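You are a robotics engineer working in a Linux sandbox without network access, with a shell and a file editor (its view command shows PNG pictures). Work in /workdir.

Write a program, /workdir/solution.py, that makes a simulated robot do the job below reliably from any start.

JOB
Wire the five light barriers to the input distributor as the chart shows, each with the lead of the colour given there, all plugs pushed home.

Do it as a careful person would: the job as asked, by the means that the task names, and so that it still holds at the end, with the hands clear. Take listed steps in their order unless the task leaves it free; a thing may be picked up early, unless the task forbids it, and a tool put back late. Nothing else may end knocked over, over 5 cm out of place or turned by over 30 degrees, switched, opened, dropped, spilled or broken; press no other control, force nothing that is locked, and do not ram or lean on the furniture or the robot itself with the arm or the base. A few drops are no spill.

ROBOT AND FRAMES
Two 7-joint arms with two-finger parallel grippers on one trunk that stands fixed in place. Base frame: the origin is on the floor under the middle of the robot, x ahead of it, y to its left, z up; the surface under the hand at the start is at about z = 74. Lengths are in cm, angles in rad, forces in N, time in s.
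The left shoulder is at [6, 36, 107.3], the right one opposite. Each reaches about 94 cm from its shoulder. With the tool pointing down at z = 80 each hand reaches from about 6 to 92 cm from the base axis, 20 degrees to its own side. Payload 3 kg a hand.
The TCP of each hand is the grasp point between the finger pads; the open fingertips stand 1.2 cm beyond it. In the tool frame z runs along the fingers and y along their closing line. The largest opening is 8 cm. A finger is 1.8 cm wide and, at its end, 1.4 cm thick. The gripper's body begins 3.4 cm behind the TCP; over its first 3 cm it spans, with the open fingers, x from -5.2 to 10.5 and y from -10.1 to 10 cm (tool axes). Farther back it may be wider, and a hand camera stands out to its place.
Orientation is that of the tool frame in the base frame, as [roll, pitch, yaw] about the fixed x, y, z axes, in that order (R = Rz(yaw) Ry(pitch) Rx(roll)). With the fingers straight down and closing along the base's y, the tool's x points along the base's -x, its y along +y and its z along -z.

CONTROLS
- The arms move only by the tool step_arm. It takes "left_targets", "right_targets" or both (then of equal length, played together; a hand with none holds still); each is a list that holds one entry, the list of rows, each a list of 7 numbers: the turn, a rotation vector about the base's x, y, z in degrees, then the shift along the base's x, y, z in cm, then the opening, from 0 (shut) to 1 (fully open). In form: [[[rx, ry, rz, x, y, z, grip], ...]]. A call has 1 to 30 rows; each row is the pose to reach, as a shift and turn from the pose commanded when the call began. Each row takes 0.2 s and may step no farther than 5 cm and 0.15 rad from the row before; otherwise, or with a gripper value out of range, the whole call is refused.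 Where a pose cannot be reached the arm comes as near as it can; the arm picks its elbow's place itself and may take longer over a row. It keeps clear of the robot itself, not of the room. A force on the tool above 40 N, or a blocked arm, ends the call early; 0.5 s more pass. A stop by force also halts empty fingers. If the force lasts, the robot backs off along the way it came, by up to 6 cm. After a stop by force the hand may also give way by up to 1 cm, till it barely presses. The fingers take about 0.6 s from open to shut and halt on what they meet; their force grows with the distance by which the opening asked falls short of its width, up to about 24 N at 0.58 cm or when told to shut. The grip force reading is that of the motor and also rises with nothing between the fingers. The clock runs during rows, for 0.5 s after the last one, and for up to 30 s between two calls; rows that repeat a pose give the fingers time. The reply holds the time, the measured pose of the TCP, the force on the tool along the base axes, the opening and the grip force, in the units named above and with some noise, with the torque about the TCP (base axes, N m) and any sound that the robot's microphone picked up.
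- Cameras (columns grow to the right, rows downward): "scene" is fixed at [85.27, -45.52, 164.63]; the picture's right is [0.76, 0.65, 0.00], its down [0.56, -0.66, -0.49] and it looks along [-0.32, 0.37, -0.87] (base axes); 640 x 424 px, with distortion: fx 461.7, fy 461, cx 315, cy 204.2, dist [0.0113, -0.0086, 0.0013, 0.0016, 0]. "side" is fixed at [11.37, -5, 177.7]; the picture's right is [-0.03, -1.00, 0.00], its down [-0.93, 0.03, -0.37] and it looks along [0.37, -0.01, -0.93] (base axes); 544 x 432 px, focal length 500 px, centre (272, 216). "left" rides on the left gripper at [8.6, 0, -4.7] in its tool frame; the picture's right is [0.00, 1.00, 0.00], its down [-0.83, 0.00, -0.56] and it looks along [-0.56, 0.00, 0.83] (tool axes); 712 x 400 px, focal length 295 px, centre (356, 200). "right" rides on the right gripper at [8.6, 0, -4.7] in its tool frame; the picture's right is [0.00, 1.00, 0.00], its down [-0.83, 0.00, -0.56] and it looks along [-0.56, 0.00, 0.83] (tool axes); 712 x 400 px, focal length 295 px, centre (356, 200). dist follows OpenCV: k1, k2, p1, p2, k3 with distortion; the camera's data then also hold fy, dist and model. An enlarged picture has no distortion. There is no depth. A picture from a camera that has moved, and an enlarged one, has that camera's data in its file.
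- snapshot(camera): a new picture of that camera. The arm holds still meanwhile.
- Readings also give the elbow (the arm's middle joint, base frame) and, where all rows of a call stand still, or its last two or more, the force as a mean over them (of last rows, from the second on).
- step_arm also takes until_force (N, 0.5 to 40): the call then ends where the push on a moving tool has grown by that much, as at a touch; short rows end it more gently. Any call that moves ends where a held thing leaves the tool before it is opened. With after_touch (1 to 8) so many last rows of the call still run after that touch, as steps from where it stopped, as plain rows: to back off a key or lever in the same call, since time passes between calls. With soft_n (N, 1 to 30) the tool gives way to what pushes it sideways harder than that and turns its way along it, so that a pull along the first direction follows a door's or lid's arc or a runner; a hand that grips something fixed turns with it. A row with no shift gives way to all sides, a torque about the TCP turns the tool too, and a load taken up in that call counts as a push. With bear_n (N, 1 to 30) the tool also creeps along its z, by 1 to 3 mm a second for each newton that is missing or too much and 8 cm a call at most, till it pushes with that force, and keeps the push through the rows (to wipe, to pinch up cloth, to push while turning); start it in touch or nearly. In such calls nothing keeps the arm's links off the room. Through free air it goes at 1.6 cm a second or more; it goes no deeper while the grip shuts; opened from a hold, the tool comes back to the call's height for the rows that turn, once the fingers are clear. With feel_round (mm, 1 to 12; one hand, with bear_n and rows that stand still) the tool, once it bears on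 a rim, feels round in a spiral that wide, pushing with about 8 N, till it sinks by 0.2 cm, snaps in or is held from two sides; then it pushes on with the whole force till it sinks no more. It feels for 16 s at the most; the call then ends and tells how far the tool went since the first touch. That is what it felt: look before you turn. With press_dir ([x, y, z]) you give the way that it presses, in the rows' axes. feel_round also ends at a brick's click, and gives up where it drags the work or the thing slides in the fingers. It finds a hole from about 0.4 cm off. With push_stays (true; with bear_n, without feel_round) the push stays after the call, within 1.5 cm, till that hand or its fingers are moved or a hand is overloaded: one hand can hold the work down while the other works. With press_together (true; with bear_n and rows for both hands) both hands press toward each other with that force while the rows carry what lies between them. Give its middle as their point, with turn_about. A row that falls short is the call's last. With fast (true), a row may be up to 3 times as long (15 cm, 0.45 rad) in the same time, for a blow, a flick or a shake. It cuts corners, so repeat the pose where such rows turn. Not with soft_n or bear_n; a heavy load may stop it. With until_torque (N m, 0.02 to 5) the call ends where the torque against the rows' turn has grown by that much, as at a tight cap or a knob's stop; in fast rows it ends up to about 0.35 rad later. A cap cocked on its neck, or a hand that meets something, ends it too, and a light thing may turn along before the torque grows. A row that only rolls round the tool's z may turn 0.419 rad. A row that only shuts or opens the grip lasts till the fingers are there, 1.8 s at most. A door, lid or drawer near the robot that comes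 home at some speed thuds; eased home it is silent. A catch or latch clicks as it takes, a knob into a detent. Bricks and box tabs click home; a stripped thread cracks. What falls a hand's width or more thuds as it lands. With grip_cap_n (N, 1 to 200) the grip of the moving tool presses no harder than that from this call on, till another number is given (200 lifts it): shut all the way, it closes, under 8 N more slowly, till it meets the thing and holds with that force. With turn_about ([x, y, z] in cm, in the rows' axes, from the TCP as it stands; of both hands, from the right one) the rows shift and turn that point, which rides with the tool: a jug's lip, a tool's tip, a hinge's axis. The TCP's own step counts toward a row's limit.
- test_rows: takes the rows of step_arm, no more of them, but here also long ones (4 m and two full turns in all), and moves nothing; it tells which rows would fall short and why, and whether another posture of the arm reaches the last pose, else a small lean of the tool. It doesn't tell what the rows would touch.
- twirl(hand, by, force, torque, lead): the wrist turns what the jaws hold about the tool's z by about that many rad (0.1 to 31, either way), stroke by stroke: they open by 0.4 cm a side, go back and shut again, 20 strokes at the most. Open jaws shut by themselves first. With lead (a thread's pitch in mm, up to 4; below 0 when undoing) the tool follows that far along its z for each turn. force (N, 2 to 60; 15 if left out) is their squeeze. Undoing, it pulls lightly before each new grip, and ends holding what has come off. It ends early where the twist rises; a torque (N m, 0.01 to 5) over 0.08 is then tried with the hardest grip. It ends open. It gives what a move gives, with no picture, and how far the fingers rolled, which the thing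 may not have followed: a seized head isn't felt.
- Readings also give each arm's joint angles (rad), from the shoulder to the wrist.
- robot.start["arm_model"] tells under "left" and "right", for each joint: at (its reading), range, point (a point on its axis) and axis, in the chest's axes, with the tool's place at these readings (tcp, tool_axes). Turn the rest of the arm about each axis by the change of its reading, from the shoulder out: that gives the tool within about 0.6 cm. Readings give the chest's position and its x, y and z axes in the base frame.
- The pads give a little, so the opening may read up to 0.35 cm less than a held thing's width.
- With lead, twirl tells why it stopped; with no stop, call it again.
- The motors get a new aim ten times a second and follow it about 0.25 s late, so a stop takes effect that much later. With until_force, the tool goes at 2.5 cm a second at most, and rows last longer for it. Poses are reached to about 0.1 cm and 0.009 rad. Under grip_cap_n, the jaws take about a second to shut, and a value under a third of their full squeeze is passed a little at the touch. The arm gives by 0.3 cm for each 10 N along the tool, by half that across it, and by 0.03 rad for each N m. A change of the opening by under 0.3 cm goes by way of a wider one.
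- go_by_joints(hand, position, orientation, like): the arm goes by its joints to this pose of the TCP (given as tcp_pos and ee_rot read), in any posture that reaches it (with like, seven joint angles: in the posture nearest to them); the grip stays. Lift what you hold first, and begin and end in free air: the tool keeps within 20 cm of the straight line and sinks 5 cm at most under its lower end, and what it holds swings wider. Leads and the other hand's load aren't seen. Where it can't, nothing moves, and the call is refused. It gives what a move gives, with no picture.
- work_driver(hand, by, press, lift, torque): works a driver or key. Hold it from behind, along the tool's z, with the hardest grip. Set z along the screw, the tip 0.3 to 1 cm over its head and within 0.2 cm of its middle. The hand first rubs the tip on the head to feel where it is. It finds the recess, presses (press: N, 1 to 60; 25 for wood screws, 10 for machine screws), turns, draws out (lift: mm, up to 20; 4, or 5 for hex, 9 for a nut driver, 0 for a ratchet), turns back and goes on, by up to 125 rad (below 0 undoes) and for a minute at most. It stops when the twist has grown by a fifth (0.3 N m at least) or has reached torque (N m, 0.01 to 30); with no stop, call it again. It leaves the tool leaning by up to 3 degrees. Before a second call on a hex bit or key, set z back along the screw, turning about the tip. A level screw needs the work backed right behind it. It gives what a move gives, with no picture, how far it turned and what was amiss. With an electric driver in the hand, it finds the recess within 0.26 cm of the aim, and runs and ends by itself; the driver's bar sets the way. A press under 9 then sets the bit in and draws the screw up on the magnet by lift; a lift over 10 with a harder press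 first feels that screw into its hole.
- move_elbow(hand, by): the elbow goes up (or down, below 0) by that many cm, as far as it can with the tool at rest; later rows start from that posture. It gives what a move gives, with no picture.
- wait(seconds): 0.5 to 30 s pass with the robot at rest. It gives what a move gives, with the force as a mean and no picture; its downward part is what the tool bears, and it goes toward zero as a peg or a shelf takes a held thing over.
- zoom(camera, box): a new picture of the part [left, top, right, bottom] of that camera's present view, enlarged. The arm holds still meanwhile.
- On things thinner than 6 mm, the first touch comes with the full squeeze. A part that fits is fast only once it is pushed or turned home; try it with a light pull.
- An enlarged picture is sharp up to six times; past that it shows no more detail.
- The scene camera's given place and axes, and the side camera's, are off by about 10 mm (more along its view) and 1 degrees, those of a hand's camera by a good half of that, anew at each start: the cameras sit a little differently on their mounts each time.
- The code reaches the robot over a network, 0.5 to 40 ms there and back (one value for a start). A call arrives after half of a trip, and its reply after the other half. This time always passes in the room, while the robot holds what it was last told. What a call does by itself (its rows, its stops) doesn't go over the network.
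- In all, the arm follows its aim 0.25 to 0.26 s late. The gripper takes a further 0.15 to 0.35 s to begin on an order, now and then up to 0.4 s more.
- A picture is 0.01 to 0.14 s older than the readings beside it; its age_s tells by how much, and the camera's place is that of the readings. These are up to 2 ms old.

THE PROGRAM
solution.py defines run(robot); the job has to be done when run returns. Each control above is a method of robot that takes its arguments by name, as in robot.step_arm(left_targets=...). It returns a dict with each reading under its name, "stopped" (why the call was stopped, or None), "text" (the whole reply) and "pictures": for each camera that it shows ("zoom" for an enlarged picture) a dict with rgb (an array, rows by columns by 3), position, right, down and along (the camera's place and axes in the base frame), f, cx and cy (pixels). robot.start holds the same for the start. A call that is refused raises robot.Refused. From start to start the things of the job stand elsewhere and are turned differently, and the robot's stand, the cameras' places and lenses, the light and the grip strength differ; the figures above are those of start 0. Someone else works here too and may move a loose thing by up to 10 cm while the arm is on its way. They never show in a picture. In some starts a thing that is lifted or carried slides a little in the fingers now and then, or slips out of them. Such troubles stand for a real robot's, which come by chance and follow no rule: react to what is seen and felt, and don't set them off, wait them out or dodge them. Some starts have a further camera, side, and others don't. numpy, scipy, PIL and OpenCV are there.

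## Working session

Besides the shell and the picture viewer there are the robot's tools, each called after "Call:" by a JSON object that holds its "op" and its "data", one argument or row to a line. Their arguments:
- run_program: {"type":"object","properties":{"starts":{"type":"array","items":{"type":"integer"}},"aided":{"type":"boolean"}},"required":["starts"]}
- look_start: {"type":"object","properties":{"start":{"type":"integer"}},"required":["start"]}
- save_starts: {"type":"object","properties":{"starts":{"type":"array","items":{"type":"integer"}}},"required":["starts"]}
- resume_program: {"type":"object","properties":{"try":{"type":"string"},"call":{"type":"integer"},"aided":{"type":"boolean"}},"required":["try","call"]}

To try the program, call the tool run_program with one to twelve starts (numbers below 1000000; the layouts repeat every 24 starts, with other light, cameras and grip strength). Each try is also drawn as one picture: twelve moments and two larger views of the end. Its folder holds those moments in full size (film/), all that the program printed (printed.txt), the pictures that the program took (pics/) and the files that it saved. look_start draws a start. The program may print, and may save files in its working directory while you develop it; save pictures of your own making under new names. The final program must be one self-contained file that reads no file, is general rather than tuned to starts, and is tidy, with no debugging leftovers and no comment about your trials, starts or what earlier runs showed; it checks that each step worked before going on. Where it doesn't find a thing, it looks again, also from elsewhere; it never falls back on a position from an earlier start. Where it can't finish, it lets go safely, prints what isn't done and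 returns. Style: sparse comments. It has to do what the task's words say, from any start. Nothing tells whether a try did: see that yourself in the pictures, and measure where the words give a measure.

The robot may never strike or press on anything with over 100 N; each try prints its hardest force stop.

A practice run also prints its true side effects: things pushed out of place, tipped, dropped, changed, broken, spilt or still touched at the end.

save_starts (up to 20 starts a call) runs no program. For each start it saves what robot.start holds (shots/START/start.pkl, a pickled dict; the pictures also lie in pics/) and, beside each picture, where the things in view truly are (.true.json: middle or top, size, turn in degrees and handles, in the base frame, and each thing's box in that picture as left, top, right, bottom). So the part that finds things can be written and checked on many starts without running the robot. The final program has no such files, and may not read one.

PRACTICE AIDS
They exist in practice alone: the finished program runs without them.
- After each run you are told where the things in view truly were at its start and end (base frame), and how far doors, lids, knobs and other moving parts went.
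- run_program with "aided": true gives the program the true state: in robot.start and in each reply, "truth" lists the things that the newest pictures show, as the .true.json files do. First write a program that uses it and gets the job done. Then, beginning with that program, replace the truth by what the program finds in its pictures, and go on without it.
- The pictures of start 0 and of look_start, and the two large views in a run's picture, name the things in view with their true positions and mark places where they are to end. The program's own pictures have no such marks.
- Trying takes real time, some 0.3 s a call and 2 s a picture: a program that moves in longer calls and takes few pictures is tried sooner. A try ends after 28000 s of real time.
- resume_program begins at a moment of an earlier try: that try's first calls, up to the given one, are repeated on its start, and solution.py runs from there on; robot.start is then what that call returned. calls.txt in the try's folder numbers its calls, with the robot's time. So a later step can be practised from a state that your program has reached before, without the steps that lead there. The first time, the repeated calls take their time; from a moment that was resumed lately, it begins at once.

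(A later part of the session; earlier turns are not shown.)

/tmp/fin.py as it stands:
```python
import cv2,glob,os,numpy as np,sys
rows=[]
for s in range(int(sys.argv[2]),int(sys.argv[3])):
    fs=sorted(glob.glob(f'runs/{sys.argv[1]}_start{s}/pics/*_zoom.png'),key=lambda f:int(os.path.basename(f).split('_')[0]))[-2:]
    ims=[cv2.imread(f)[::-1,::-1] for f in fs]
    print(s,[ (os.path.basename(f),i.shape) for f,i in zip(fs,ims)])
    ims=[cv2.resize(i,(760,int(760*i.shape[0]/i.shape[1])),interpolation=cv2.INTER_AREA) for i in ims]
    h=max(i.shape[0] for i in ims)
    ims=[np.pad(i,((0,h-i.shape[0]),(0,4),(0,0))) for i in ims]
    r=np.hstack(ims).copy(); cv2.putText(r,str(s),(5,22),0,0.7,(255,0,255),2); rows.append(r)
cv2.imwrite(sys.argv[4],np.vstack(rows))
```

View /workdir/view/f1.png

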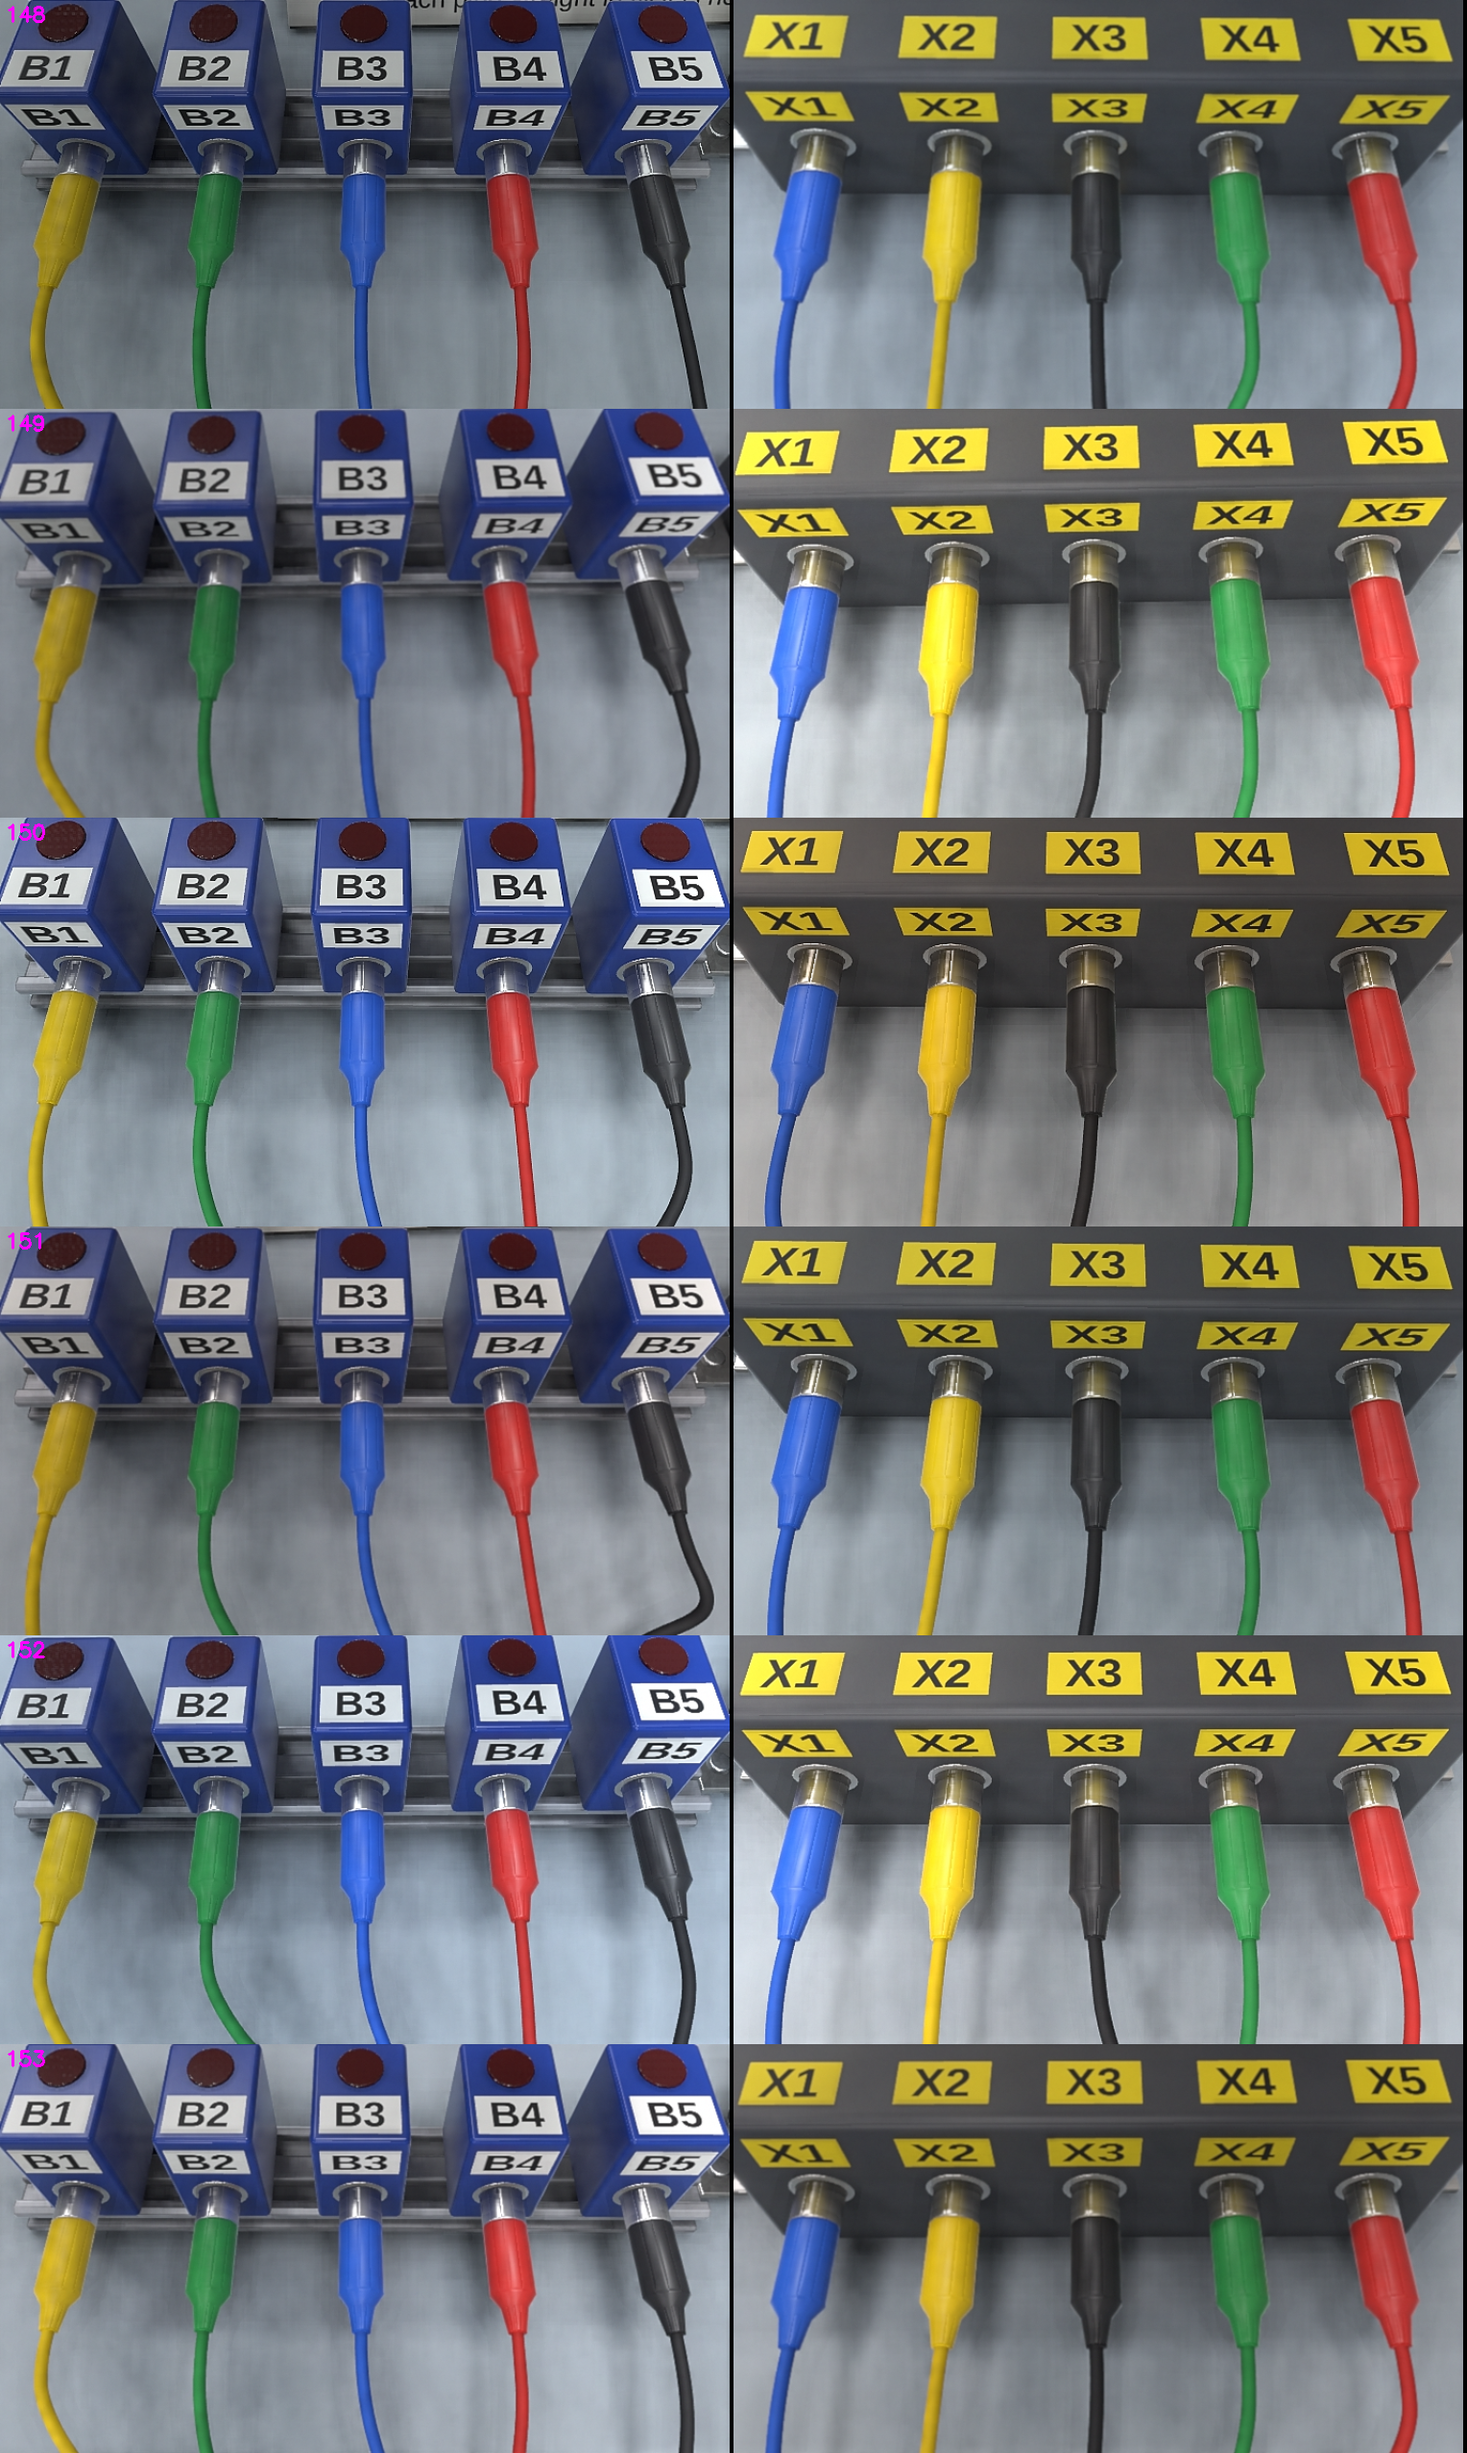

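View /workdir/view/f2.png

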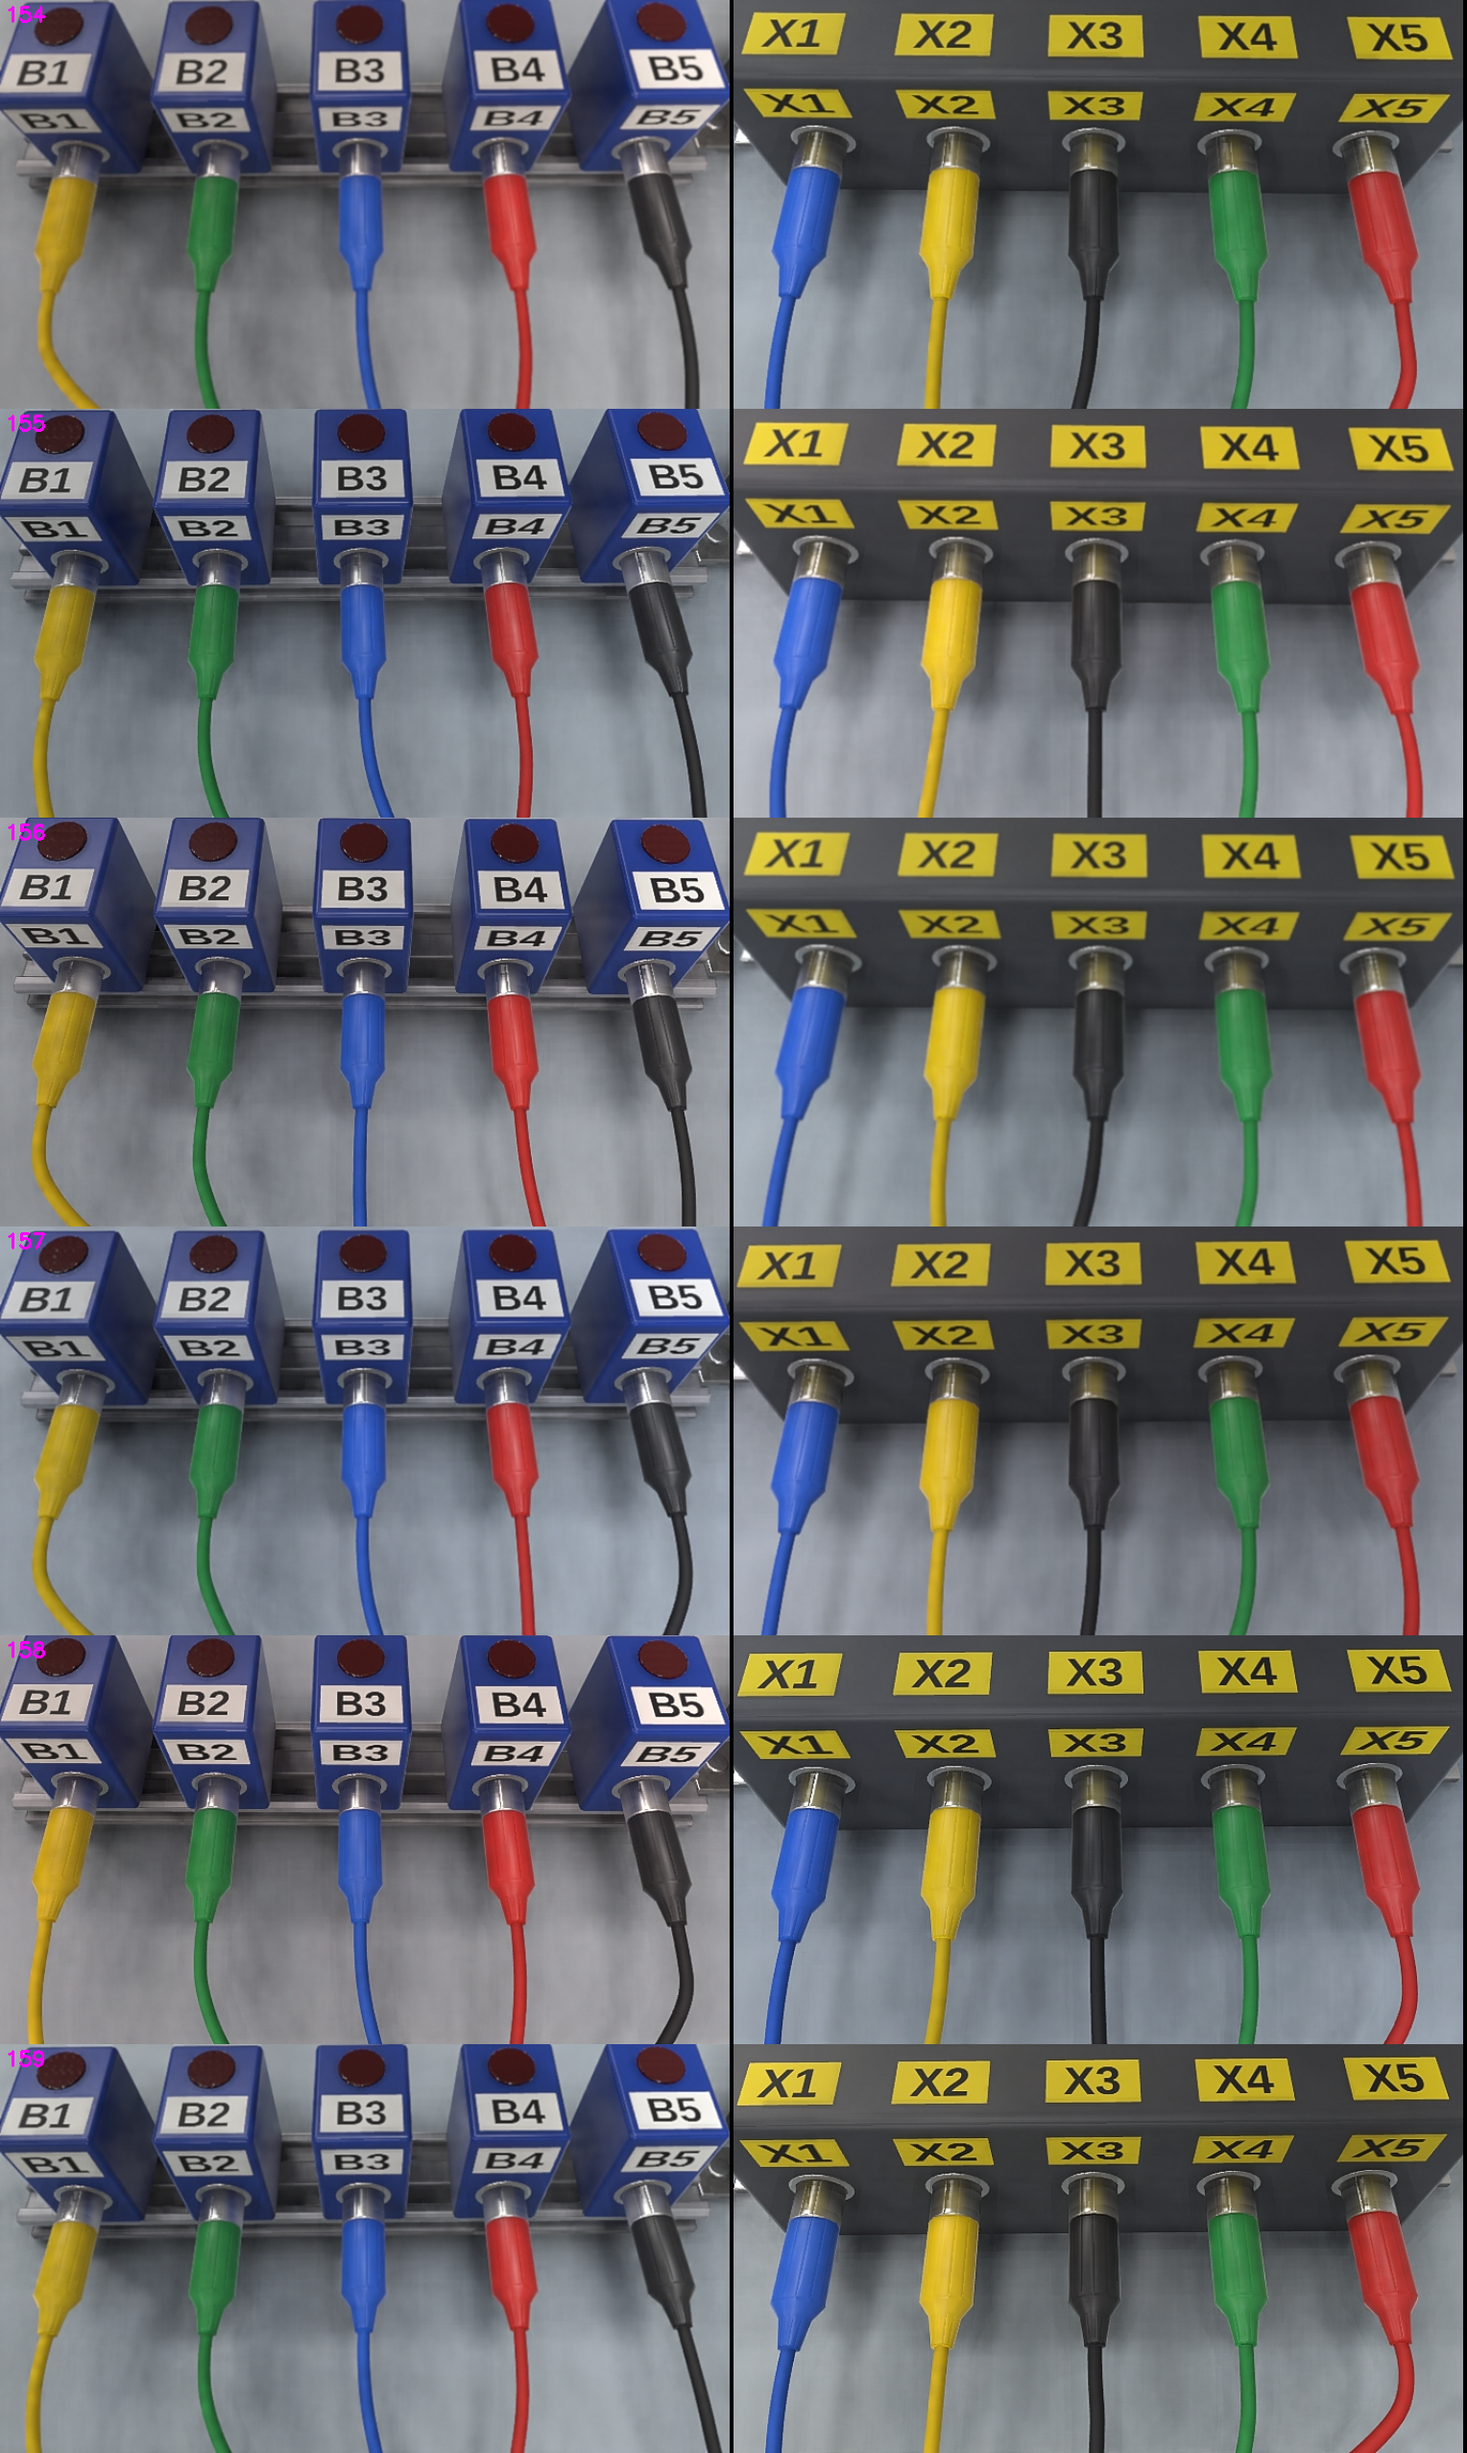

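Call:
{"op": "run_program", "data": {
  "starts": [160,161,162,163,164,165,166,167,168,169,170,171]
}}

```text
start 160: the program ran to its end; ended at 730 s after 422 calls; force stops 0; side effects: none; picture: runs/040_start160/film.png
truly, at the start (base frame, cm): yellow lead middle [57.8, 2.8, 74.3]; yellow plug middle [55.4, 30.3, 74.7], turned 5.0 degrees; yellow plug middle [59.9, -24.8, 74.7], turned -175.0 degrees; green lead middle [66.3, 2.6, 74.4]; green plug middle [63.5, 29.9, 74.7], turned -4.0 degrees; green plug middle [72.6, -24.3, 74.7], turned -170.0 degrees; blue lead middle [49.7, 1.0, 74.3]; blue plug middle [50.6, 28.6, 74.7], turned -2.0 degrees; blue plug middle [48.5, -26.6, 74.7], turned 178.0 degrees; red lead middle [66.9, -12.1, 74.4]; red plug middle [61.5, 15.0, 74.7], turned 6.0 degrees; red plug middle [74.4, -38.8, 74.7], turned -166.0 degrees; black lead middle [66.4, -6.2, 74.3]; black plug middle [69.7, 21.1, 74.7], turned 177.0 degrees; black plug middle [65.9, -33.5, 74.7], turned 2.0 degrees; wiring chart middle [93.2, -4.6, 87.3], turned -85.0 degrees
truly, at the end (base frame, cm): yellow lead middle [62.2, 0.3, 76.0]; yellow plug middle [73.6, 19.0, 78.2], turned -91.0 degrees; yellow plug middle [73.6, -14.2, 78.2], turned -91.0 degrees; green lead middle [62.4, -4.4, 75.8]; green plug middle [73.7, 14.0, 78.2], turned -89.0 degrees; green plug middle [73.6, -22.6, 78.2], turned -90.0 degrees; blue lead middle [59.3, 0.2, 75.8]; blue plug middle [73.7, 9.0, 78.2], turned -90.0 degrees; blue plug middle [73.6, -10.0, 78.2], turned -91.0 degrees; red lead middle [61.4, -11.6, 75.6]; red plug middle [73.7, 4.0, 78.2], turned -89.0 degrees; red plug middle [73.6, -26.8, 78.2], turned -91.0 degrees; black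 lead middle [60.5, -5.9, 76.0]; black plug middle [73.6, -1.0, 78.2], turned -82.0 degrees; black plug middle [73.6, -18.4, 78.2], turned -90.0 degrees
All ten plugs are home.

start 161: the program ran to its end; ended at 586 s after 343 calls; force stops 0; side effects: none; picture: runs/040_start161/film.png
truly, at the start (base frame, cm): yellow lead middle [59.6, 5.6, 74.4]; yellow plug middle [62.3, 33.1, 74.7], turned -6.0 degrees; yellow plug middle [57.0, -21.8, 74.7], turned -178.0 degrees; green lead middle [64.9, 5.1, 74.5]; green plug middle [67.6, 31.9, 74.7], turned 0.0 degrees; green plug middle [52.5, -18.8, 74.7], turned 142.0 degrees; blue lead middle [51.0, 11.0, 74.3]; blue plug middle [52.2, 38.6, 74.7], turned -3.0 degrees; blue plug middle [49.5, -16.6, 74.7], turned 177.0 degrees; red lead middle [65.9, -5.9, 74.3]; red plug middle [62.9, 21.6, 74.7], turned 6.0 degrees; red plug middle [68.6, -33.4, 74.7], turned -177.0 degrees; black lead middle [59.5, -8.1, 74.4]; black plug middle [56.3, 19.3, 74.7], turned 0.0 degrees; black plug middle [60.8, -35.6, 74.7], turned 180.0 degrees
truly, at the end (base frame, cm): yellow lead middle [61.4, 6.5, 76.3]; yellow plug middle [73.7, 24.0, 78.2], turned -90.0 degrees; yellow plug middle [73.6, -9.2, 78.2], turned -90.0 degrees; green lead middle [62.7, 0.0, 75.8]; green plug middle [73.6, 19.0, 78.2], turned 92.0 degrees; green plug middle [73.6, -17.6, 78.2], turned -91.0 degrees; blue lead middle [60.6, 0.3, 75.9]; blue plug middle [73.7, 14.0, 78.2], turned -89.0 degrees; blue plug middle [73.6, -5.0, 78.2], turned -92.0 degrees; red lead middle [61.7, -6.9, 75.8]; red plug middle [73.6, 9.0, 78.2], turned -91.0 degrees; red plug middle [73.6, -21.8, 78.2], turned -91.0 degrees; black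 lead middle [60.8, -5.4, 75.6]; black plug middle [73.6, 4.0, 78.2], turned -94.0 degrees; black plug middle [73.6, -13.4, 78.2], turned -90.0 degrees
All ten plugs are home.

start 162: the program ran to its end; ended at 671 s after 391 calls; force stops 0; side effects: none; picture: runs/040_start162/film.png
truly, at the start (base frame, cm): yellow lead middle [59.1, 5.0, 74.3]; yellow plug middle [58.7, 32.6, 74.7], turned 0.0 degrees; yellow plug middle [59.4, -22.6, 74.7], turned -178.0 degrees; green lead middle [70.6, 2.5, 74.3]; green plug middle [70.5, 30.1, 74.7], turned 0.0 degrees; green plug middle [70.3, -25.2, 74.7], turned 180.0 degrees; blue lead middle [52.3, 5.5, 74.3]; blue plug middle [54.9, 33.0, 74.7], turned -5.0 degrees; blue plug middle [49.3, -22.0, 74.7], turned 174.0 degrees; red lead middle [65.0, 2.6, 74.3]; red plug middle [64.2, 30.2, 74.7], turned 1.0 degrees; red plug middle [65.5, -25.1, 74.7], turned -179.0 degrees; black lead middle [56.4, -5.7, 74.4]; black plug middle [52.1, 21.6, 74.7], turned 11.0 degrees; black plug middle [59.7, -33.2, 74.7], turned -171.0 degrees
truly, at the end (base frame, cm): yellow lead middle [61.5, 7.1, 75.9]; yellow plug middle [73.6, 24.0, 78.2], turned -88.0 degrees; yellow plug middle [73.6, -9.2, 78.2], turned -90.0 degrees; green lead middle [62.3, 0.5, 76.3]; green plug middle [73.7, 19.0, 78.2], turned -90.0 degrees; green plug middle [73.6, -17.6, 78.2], turned -91.0 degrees; blue lead middle [59.4, 3.4, 76.0]; blue plug middle [73.7, 14.0, 78.2], turned 95.0 degrees; blue plug middle [73.6, -5.0, 78.2], turned 90.0 degrees; red lead middle [61.1, -6.8, 75.7]; red plug middle [73.6, 9.0, 78.2], turned 85.0 degrees; red plug middle [73.7, -21.8, 78.2], turned -91.0 degrees; black lead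 middle [59.2, -4.6, 75.9]; black plug middle [73.6, 4.0, 78.2], turned -90.0 degrees; black plug middle [73.6, -13.4, 78.2], turned -90.0 degrees
All ten plugs are home.

start 163: the program ran to its end; ended at 752 s after 449 calls; force stops 0; side effects: none; picture: runs/040_start163/film.png
truly, at the start (base frame, cm): yellow lead middle [62.7, -15.3, 74.4]; yellow plug middle [64.0, 12.0, 74.7], turned -18.0 degrees; yellow plug middle [61.9, -42.9, 74.7], turned 170.0 degrees; green lead middle [76.4, -7.2, 74.3]; green plug middle [74.3, 20.4, 74.7], turned 4.0 degrees; green plug middle [78.2, -34.8, 74.7], turned -176.0 degrees; blue lead middle [60.1, 0.7, 74.3]; blue plug middle [61.5, 28.2, 74.7], turned 0.0 degrees; blue plug middle [54.4, -26.2, 74.7], turned 159.0 degrees; red lead middle [63.0, -17.2, 74.3]; red plug middle [67.1, 10.1, 74.7], turned -2.0 degrees; red plug middle [55.9, -43.9, 74.7], turned 163.0 degrees; black lead middle [57.2, -7.4, 74.3]; black plug middle [56.7, 20.1, 74.7], turned 1.0 degrees; black plug middle [61.9, -33.6, 74.9], turned -179.0 degrees
truly, at the end (base frame, cm): yellow lead middle [66.8, 0.9, 75.8]; yellow plug middle [78.7, 19.0, 78.2], turned -90.0 degrees; yellow plug middle [78.6, -14.2, 78.2], turned 91.0 degrees; green lead middle [67.7, -4.4, 75.5]; green plug middle [78.6, 14.0, 78.2], turned -88.0 degrees; green plug middle [78.6, -22.6, 78.2], turned -90.0 degrees; blue lead middle [64.7, -2.5, 75.7]; blue plug middle [78.6, 9.0, 78.2], turned -89.0 degrees; blue plug middle [78.6, -10.0, 78.2], turned -91.0 degrees; red lead middle [68.5, -8.1, 76.0]; red plug middle [78.6, 4.0, 78.2], turned -90.0 degrees; red plug middle [78.6, -26.8, 78.2], turned 90.0 degrees; black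 lead middle [65.0, -6.4, 75.8]; black plug middle [78.6, -1.0, 78.2], turned 86.0 degrees; black plug middle [78.6, -18.4, 78.2], turned -91.0 degrees
All ten plugs are home.

start 164: the program ran to its end; ended at 659 s after 390 calls; force stops 0; side effects: none; picture: runs/040_start164/film.png
truly, at the start (base frame, cm): yellow lead middle [61.6, 8.3, 74.4]; yellow plug middle [59.3, 35.3, 74.7], turned 1.0 degrees; yellow plug middle [73.0, -15.1, 75.1], turned -137.0 degrees; green lead middle [69.2, 7.3, 74.4]; green plug middle [66.3, 34.5, 74.7], turned 6.0 degrees; green plug middle [70.9, -20.0, 74.7], turned -167.0 degrees; blue lead middle [49.6, 1.0, 74.3]; blue plug middle [49.2, 28.7, 74.7], turned 1.0 degrees; blue plug middle [49.7, -26.6, 74.7], turned -179.0 degrees; red lead middle [69.9, -4.4, 74.3]; red plug middle [63.4, 22.4, 74.7], turned 6.0 degrees; red plug middle [76.0, -31.4, 74.7], turned -170.0 degrees; black lead middle [58.6, -5.7, 74.3]; black plug middle [55.5, 21.8, 74.7], turned 7.0 degrees; black plug middle [62.3, -33.1, 74.7], turned -174.0 degrees
truly, at the end (base frame, cm): yellow lead middle [61.5, 7.0, 75.8]; yellow plug middle [73.6, 24.0, 78.2], turned -89.0 degrees; yellow plug middle [73.6, -9.2, 78.2], turned 93.0 degrees; green lead middle [62.2, 0.5, 76.2]; green plug middle [73.6, 19.0, 78.2], turned -89.0 degrees; green plug middle [73.6, -17.6, 78.2], turned -90.0 degrees; blue lead middle [60.4, 0.9, 76.1]; blue plug middle [73.6, 14.0, 78.2], turned -88.0 degrees; blue plug middle [73.6, -5.0, 78.2], turned -90.0 degrees; red lead middle [61.1, -6.8, 75.6]; red plug middle [73.6, 9.0, 78.2], turned -86.0 degrees; red plug middle [73.6, -21.8, 78.2], turned -91.0 degrees; black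 lead middle [59.9, -4.2, 75.7]; black plug middle [73.6, 4.0, 78.2], turned -89.0 degrees; black plug middle [73.6, -13.4, 78.2], turned 91.0 degrees
All ten plugs are home.

start 165: the program ran to its end; ended at 715 s after 429 calls; force stops 0; side effects: none; picture: runs/040_start165/film.png
truly, at the start (base frame, cm): yellow lead middle [55.0, 6.6, 74.3]; yellow plug middle [56.6, 34.2, 74.7], turned -4.0 degrees; yellow plug middle [53.1, -21.0, 74.7], turned 176.0 degrees; green lead middle [64.7, 4.0, 74.4]; green plug middle [65.9, 31.5, 74.7], turned -1.0 degrees; green plug middle [63.1, -23.5, 74.7], turned 177.0 degrees; blue lead middle [46.4, 11.3, 74.3]; blue plug middle [48.5, 38.8, 74.7], turned -5.0 degrees; blue plug middle [43.8, -16.3, 74.7], turned 175.0 degrees; red lead middle [65.1, -6.8, 74.3]; red plug middle [64.5, 20.7, 74.7], turned 1.0 degrees; red plug middle [64.5, -34.5, 74.7], turned 179.0 degrees; black lead middle [49.1, -7.6, 74.3]; black plug middle [45.8, 19.9, 74.7], turned 7.0 degrees; black plug middle [51.3, -35.1, 74.7], turned -176.0 degrees
truly, at the end (base frame, cm): yellow lead middle [56.6, 6.7, 75.7]; yellow plug middle [68.6, 24.0, 78.2], turned -90.0 degrees; yellow plug middle [68.6, -9.2, 78.2], turned -91.0 degrees; green lead middle [57.6, 0.4, 75.8]; green plug middle [68.6, 19.0, 78.2], turned -90.0 degrees; green plug middle [68.6, -17.6, 78.2], turned -92.0 degrees; blue lead middle [54.9, 1.5, 75.8]; blue plug middle [68.6, 14.0, 78.2], turned -83.0 degrees; blue plug middle [68.6, -5.0, 78.2], turned 97.0 degrees; red lead middle [57.1, -3.7, 75.9]; red plug middle [68.6, 9.0, 78.2], turned -89.0 degrees; red plug middle [68.6, -21.8, 78.2], turned 90.0 degrees; black lead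 middle [54.2, -5.6, 75.9]; black plug middle [68.6, 4.0, 78.2], turned -87.0 degrees; black plug middle [68.6, -13.4, 78.2], turned -91.0 degrees
All ten plugs are home.

start 166: the program ran to its end; ended at 700 s after 403 calls; force stops 0; side effects: none; picture: runs/040_start166/film.png
truly, at the start (base frame, cm): yellow lead middle [58.9, -9.4, 74.3]; yellow plug middle [57.5, 18.2, 74.7], turned 3.0 degrees; yellow plug middle [60.0, -37.1, 74.7], turned -177.0 degrees; green lead middle [70.1, 5.5, 74.3]; green plug middle [73.5, 32.9, 74.7], turned -8.0 degrees; green plug middle [67.4, -22.0, 74.7], turned 179.0 degrees; blue lead middle [52.3, -10.0, 74.3]; blue plug middle [49.3, 17.5, 74.7], turned 5.0 degrees; blue plug middle [55.2, -37.5, 74.7], turned -172.0 degrees; red lead middle [64.8, -8.4, 74.3]; red plug middle [62.9, 19.2, 74.7], turned 4.0 degrees; red plug middle [66.4, -36.0, 74.7], turned -176.0 degrees; black lead middle [55.0, 1.2, 74.3]; black plug middle [55.2, 28.7, 74.7], turned 0.0 degrees; black plug middle [55.2, -26.3, 74.7], turned -173.0 degrees
truly, at the end (base frame, cm): yellow lead middle [62.6, 4.7, 76.0]; yellow plug middle [73.6, 24.0, 78.2], turned -90.0 degrees; yellow plug middle [73.6, -9.2, 78.2], turned -92.0 degrees; green lead middle [62.7, 0.1, 75.8]; green plug middle [73.6, 19.0, 78.2], turned -90.0 degrees; green plug middle [73.6, -17.6, 78.2], turned -90.0 degrees; blue lead middle [59.9, 1.6, 75.8]; blue plug middle [73.6, 14.0, 78.2], turned -89.0 degrees; blue plug middle [73.6, -5.0, 78.2], turned 115.0 degrees; red lead middle [61.7, -4.5, 75.8]; red plug middle [73.6, 9.0, 78.2], turned 90.0 degrees; red plug middle [73.6, -21.8, 78.2], turned -91.0 degrees; black lead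 middle [59.5, -2.2, 76.0]; black plug middle [73.6, 4.0, 78.2], turned -89.0 degrees; black plug middle [73.6, -13.4, 78.2], turned -93.0 degrees
All ten plugs are home.

start 167: the program ran to its end; ended at 685 s after 394 calls; force stops 0; side effects: none; picture: runs/040_start167/film.png
truly, at the start (base frame, cm): yellow lead middle [58.8, -2.8, 74.3]; yellow plug middle [58.9, 24.8, 74.7], turned -1.0 degrees; yellow plug middle [58.3, -30.5, 74.7], turned 179.0 degrees; green lead middle [70.9, -6.4, 74.3]; green plug middle [72.2, 21.0, 74.7], turned -16.0 degrees; green plug middle [71.0, -34.0, 74.7], turned -177.0 degrees; blue lead middle [48.4, 2.5, 74.3]; blue plug middle [48.0, 30.2, 74.7], turned 0.0 degrees; blue plug middle [48.5, -25.1, 74.7], turned -180.0 degrees; red lead middle [70.2, 8.2, 74.4]; red plug middle [74.3, 34.6, 74.7], turned -178.0 degrees; red plug middle [73.3, -17.0, 74.7], turned 31.0 degrees; black lead middle [54.6, 2.1, 74.3]; black plug middle [55.1, 29.7, 74.7], turned -1.0 degrees; black plug middle [53.7, -25.6, 74.7], turned 179.0 degrees
truly, at the end (base frame, cm): yellow lead middle [62.4, 5.0, 76.2]; yellow plug middle [73.7, 24.0, 78.2], turned -90.0 degrees; yellow plug middle [73.6, -9.2, 78.2], turned -101.0 degrees; green lead middle [62.6, 0.4, 75.7]; green plug middle [73.7, 19.0, 78.2], turned -90.0 degrees; green plug middle [73.6, -17.6, 78.2], turned -94.0 degrees; blue lead middle [59.4, 4.4, 75.9]; blue plug middle [73.6, 14.0, 78.2], turned -89.0 degrees; blue plug middle [73.6, -5.0, 78.2], turned -91.0 degrees; red lead middle [60.9, -6.4, 75.6]; red plug middle [73.6, 9.0, 78.2], turned -87.0 degrees; red plug middle [73.6, -21.8, 78.2], turned -90.0 degrees; black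 lead middle [59.6, -1.8, 76.0]; black plug middle [73.6, 4.0, 78.2], turned -89.0 degrees; black plug middle [73.6, -13.4, 78.2], turned -92.0 degrees
All ten plugs are home.

start 168: the program ran to its end; ended at 775 s after 459 calls; force stops 0; side effects: none; picture: runs/040_start168/film.png
truly, at the start (base frame, cm): yellow lead middle [49.6, -2.3, 74.4]; yellow plug middle [49.5, 24.9, 74.7], turned 3.0 degrees; yellow plug middle [48.2, -29.6, 74.7], turned -178.0 degrees; green lead middle [60.8, -14.4, 74.3]; green plug middle [59.2, 13.2, 74.7], turned -3.0 degrees; green plug middle [63.3, -41.9, 74.7], turned -178.0 degrees; blue lead middle [40.1, -14.9, 74.3]; blue plug middle [39.7, 12.7, 74.7], turned 0.0 degrees; blue plug middle [40.2, -42.6, 74.7], turned -180.0 degrees; red lead middle [62.6, 4.7, 74.3]; red plug middle [62.8, 32.4, 74.7], turned 179.0 degrees; red plug middle [62.5, -22.9, 74.7], turned -3.0 degrees; black lead middle [50.2, -8.5, 74.3]; black plug middle [45.5, 18.7, 74.7], turned 9.0 degrees; black plug middle [53.8, -35.8, 74.7], turned -171.0 degrees; wiring chart middle [86.1, -2.7, 87.3], turned -91.0 degrees
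truly, at the end (base frame, cm): yellow lead middle [52.2, 0.9, 75.9]; yellow plug middle [63.7, 19.0, 78.2], turned -90.0 degrees; yellow plug middle [63.6, -14.2, 78.2], turned -92.0 degrees; green lead middle [52.4, -4.2, 76.0]; green plug middle [63.6, 14.0, 78.2], turned -86.0 degrees; green plug middle [63.6, -22.6, 78.2], turned -92.0 degrees; blue lead middle [50.0, -3.8, 75.9]; blue plug middle [63.6, 9.0, 78.2], turned -88.0 degrees; blue plug middle [63.6, -10.0, 78.2], turned -94.0 degrees; red lead middle [51.2, -11.7, 75.6]; red plug middle [63.6, 4.0, 78.2], turned -89.0 degrees; red plug middle [63.6, -26.8, 78.2], turned -91.0 degrees; black lead middle [51.4, -9.4, 75.7]; black plug middle [63.6, -1.0, 78.2], turned -86.0 degrees; black plug middle [63.6, -18.4, 78.2], turned -90.0 degrees
All ten plugs are home.

start 169: the program ran to its end; ended at 644 s after 380 calls; force stops 0; side effects: none; picture: runs/040_start169/film.png
truly, at the start (base frame, cm): yellow lead middle [67.9, -13.0, 74.4]; yellow plug middle [62.3, 14.0, 74.7], turned 6.0 degrees; yellow plug middle [73.4, -40.1, 74.7], turned -169.0 degrees; green lead middle [72.7, 2.6, 74.3]; green plug middle [73.0, 30.3, 74.7], turned -1.0 degrees; green plug middle [72.1, -25.0, 74.7], turned 179.0 degrees; blue lead middle [54.0, -10.4, 74.3]; blue plug middle [53.8, 17.2, 74.7], turned 0.0 degrees; blue plug middle [53.8, -38.1, 74.7], turned -180.0 degrees; red lead middle [67.9, -14.9, 74.3]; red plug middle [68.8, 12.3, 74.7], turned 7.0 degrees; red plug middle [66.7, -42.2, 74.7], turned 179.0 degrees; black lead middle [59.5, -4.1, 74.3]; black plug middle [57.8, 23.5, 74.7], turned 3.0 degrees; black plug middle [60.9, -31.7, 74.7], turned -177.0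 degrees
truly, at the end (base frame, cm): yellow lead middle [68.1, -0.8, 76.1]; yellow plug middle [78.6, 18.9, 78.2], turned -89.0 degrees; yellow plug middle [78.6, -14.2, 78.2], turned -90.0 degrees; green lead middle [68.0, -5.0, 75.4]; green plug middle [78.7, 14.0, 78.2], turned -89.0 degrees; green plug middle [78.6, -22.6, 78.2], turned -89.0 degrees; blue lead middle [65.6, -3.3, 75.9]; blue plug middle [78.7, 9.0, 78.2], turned -90.0 degrees; blue plug middle [78.6, -10.0, 78.2], turned -91.0 degrees; red lead middle [68.3, -7.5, 76.2]; red plug middle [78.6, 4.0, 78.2], turned -90.0 degrees; red plug middle [78.6, -26.8, 78.2], turned 89.0 degrees; black lead middle [64.5, -7.0, 76.1]; black plug middle [78.6, -1.0, 78.2], turned -87.0 degrees; black plug middle [78.6, -18.4, 78.2], turned 93.0 degrees
All ten plugs are home.

start 170: the program ran to its end; ended at 713 s after 410 calls; force stops 0; side effects: none; picture: runs/040_start170/film.png
truly, at the start (base frame, cm): yellow lead middle [57.7, 8.1, 74.3]; yellow plug middle [58.3, 35.6, 74.7], turned 0.0 degrees; yellow plug middle [58.0, -19.4, 74.7], turned -179.0 degrees; green lead middle [69.9, 6.5, 74.3]; green plug middle [69.6, 34.2, 74.7], turned 0.0 degrees; green plug middle [69.8, -21.1, 74.7], turned -180.0 degrees; blue lead middle [50.5, -9.8, 74.3]; blue plug middle [48.6, 17.8, 74.7], turned 3.0 degrees; blue plug middle [51.9, -37.4, 74.7], turned -177.0 degrees; red lead middle [61.3, -13.0, 74.3]; red plug middle [62.1, 14.2, 74.7], turned 3.0 degrees; red plug middle [59.4, -40.3, 74.7], turned -179.0 degrees; black lead middle [59.5, -0.5, 74.5]; black plug middle [53.3, 26.2, 74.7], turned 2.0 degrees; black plug middle [64.9, -27.2, 74.7], turned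 176.0 degrees
truly, at the end (base frame, cm): yellow lead middle [61.8, 6.1, 76.1]; yellow plug middle [73.6, 24.0, 78.2], turned -90.0 degrees; yellow plug middle [73.6, -9.2, 78.2], turned -90.0 degrees; green lead middle [62.3, 0.3, 76.0]; green plug middle [73.6, 19.0, 78.2], turned -90.0 degrees; green plug middle [73.6, -17.6, 78.2], turned -90.0 degrees; blue lead middle [59.5, 2.3, 76.1]; blue plug middle [73.6, 14.0, 78.2], turned 85.0 degrees; blue plug middle [73.6, -5.0, 78.2], turned -125.0 degrees; red lead middle [62.5, -3.1, 75.9]; red plug middle [73.6, 9.0, 78.2], turned -89.0 degrees; red plug middle [73.6, -21.8, 78.2], turned -90.0 degrees; black lead middle [59.5, -3.9, 75.8]; black plug middle [73.6, 4.0, 78.2], turned 87.0 degrees; black plug middle [73.6, -13.4, 78.2], turned 86.0 degrees
All ten plugs are home.

start 171: the program ran to its end; ended at 740 s after 434 calls; force stops 1, the hardest at 40 N; side effects: none; picture: runs/040_start171/film.png
truly, at the start (base frame, cm): yellow lead middle [59.3, 0.9, 74.3]; yellow plug middle [59.4, 28.5, 74.7], turned -1.0 degrees; yellow plug middle [58.7, -26.8, 74.7], turned 179.0 degrees; green lead middle [70.4, -8.6, 74.4]; green plug middle [64.1, 18.2, 74.7], turned 12.0 degrees; green plug middle [70.5, -35.6, 74.7], turned 164.0 degrees; blue lead middle [54.2, -10.8, 74.4]; blue plug middle [51.5, 16.4, 74.7], turned 5.0 degrees; blue plug middle [54.8, -38.3, 74.7], turned -177.0 degrees; red lead middle [67.4, 1.1, 74.3]; red plug middle [70.0, 26.8, 74.7], turned 19.0 degrees; red plug middle [60.3, -24.9, 74.7], turned 175.0 degrees; black lead middle [53.1, -1.3, 74.3]; black plug middle [52.4, 26.3, 74.7], turned 6.0 degrees; black plug middle [53.2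, -29.0, 74.7], turned -179.0 degrees
truly, at the end (base frame, cm): yellow lead middle [63.9, 4.1, 75.8]; yellow plug middle [73.7, 24.0, 78.2], turned -82.0 degrees; yellow plug middle [73.6, -9.2, 78.2], turned -90.0 degrees; green lead middle [62.7, 0.9, 76.0]; green plug middle [73.6, 19.0, 78.2], turned 91.0 degrees; green plug middle [73.6, -17.6, 78.2], turned 90.0 degrees; blue lead middle [59.3, 4.0, 76.0]; blue plug middle [73.6, 14.0, 78.2], turned -94.0 degrees; blue plug middle [73.6, -5.0, 78.2], turned -97.0 degrees; red lead middle [61.9, -4.2, 75.6]; red plug middle [73.6, 9.0, 78.2], turned -88.0 degrees; red plug middle [73.6, -21.8, 78.2], turned -91.0 degrees; black lead middle [59.5, -2.9, 75.6]; black plug middle [73.6, 4.0, 78.2], turned -86.0 degrees; black plug middle [73.6, -13.4, 78.2], turned -93.0 degrees
Trying again: the fingers did not close on the lead.
All ten plugs are home.
```

```bash
cd /workdir; cmp solution.py /tmp/solution_final_v11.py && echo same; python3 /tmp/fin.py 040 160 166 view/f1.png >/dev/null; python3 /tmp/fin.py 040 166 172 view/f2.png >/dev/null; ls runs/040_start171; grep -niE "stop|thud|left the|slip" runs/040_start171/calls.txt | cut -c1-220 | head -30; echo; grep -ilE "thud" runs/039_*/calls.txt runs/040_*/calls.txt; head -5 runs/040_start171/calls.txt | cut -c1-250
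```

```text
same
calls.txt
film
film.png
pics
printed.txt
solution.py

1 1.6 s step_arm
2 1.6 s snapshot
3 1.6 s snapshot
4 3.6 s step_arm
5 3.6 s snapshot
```

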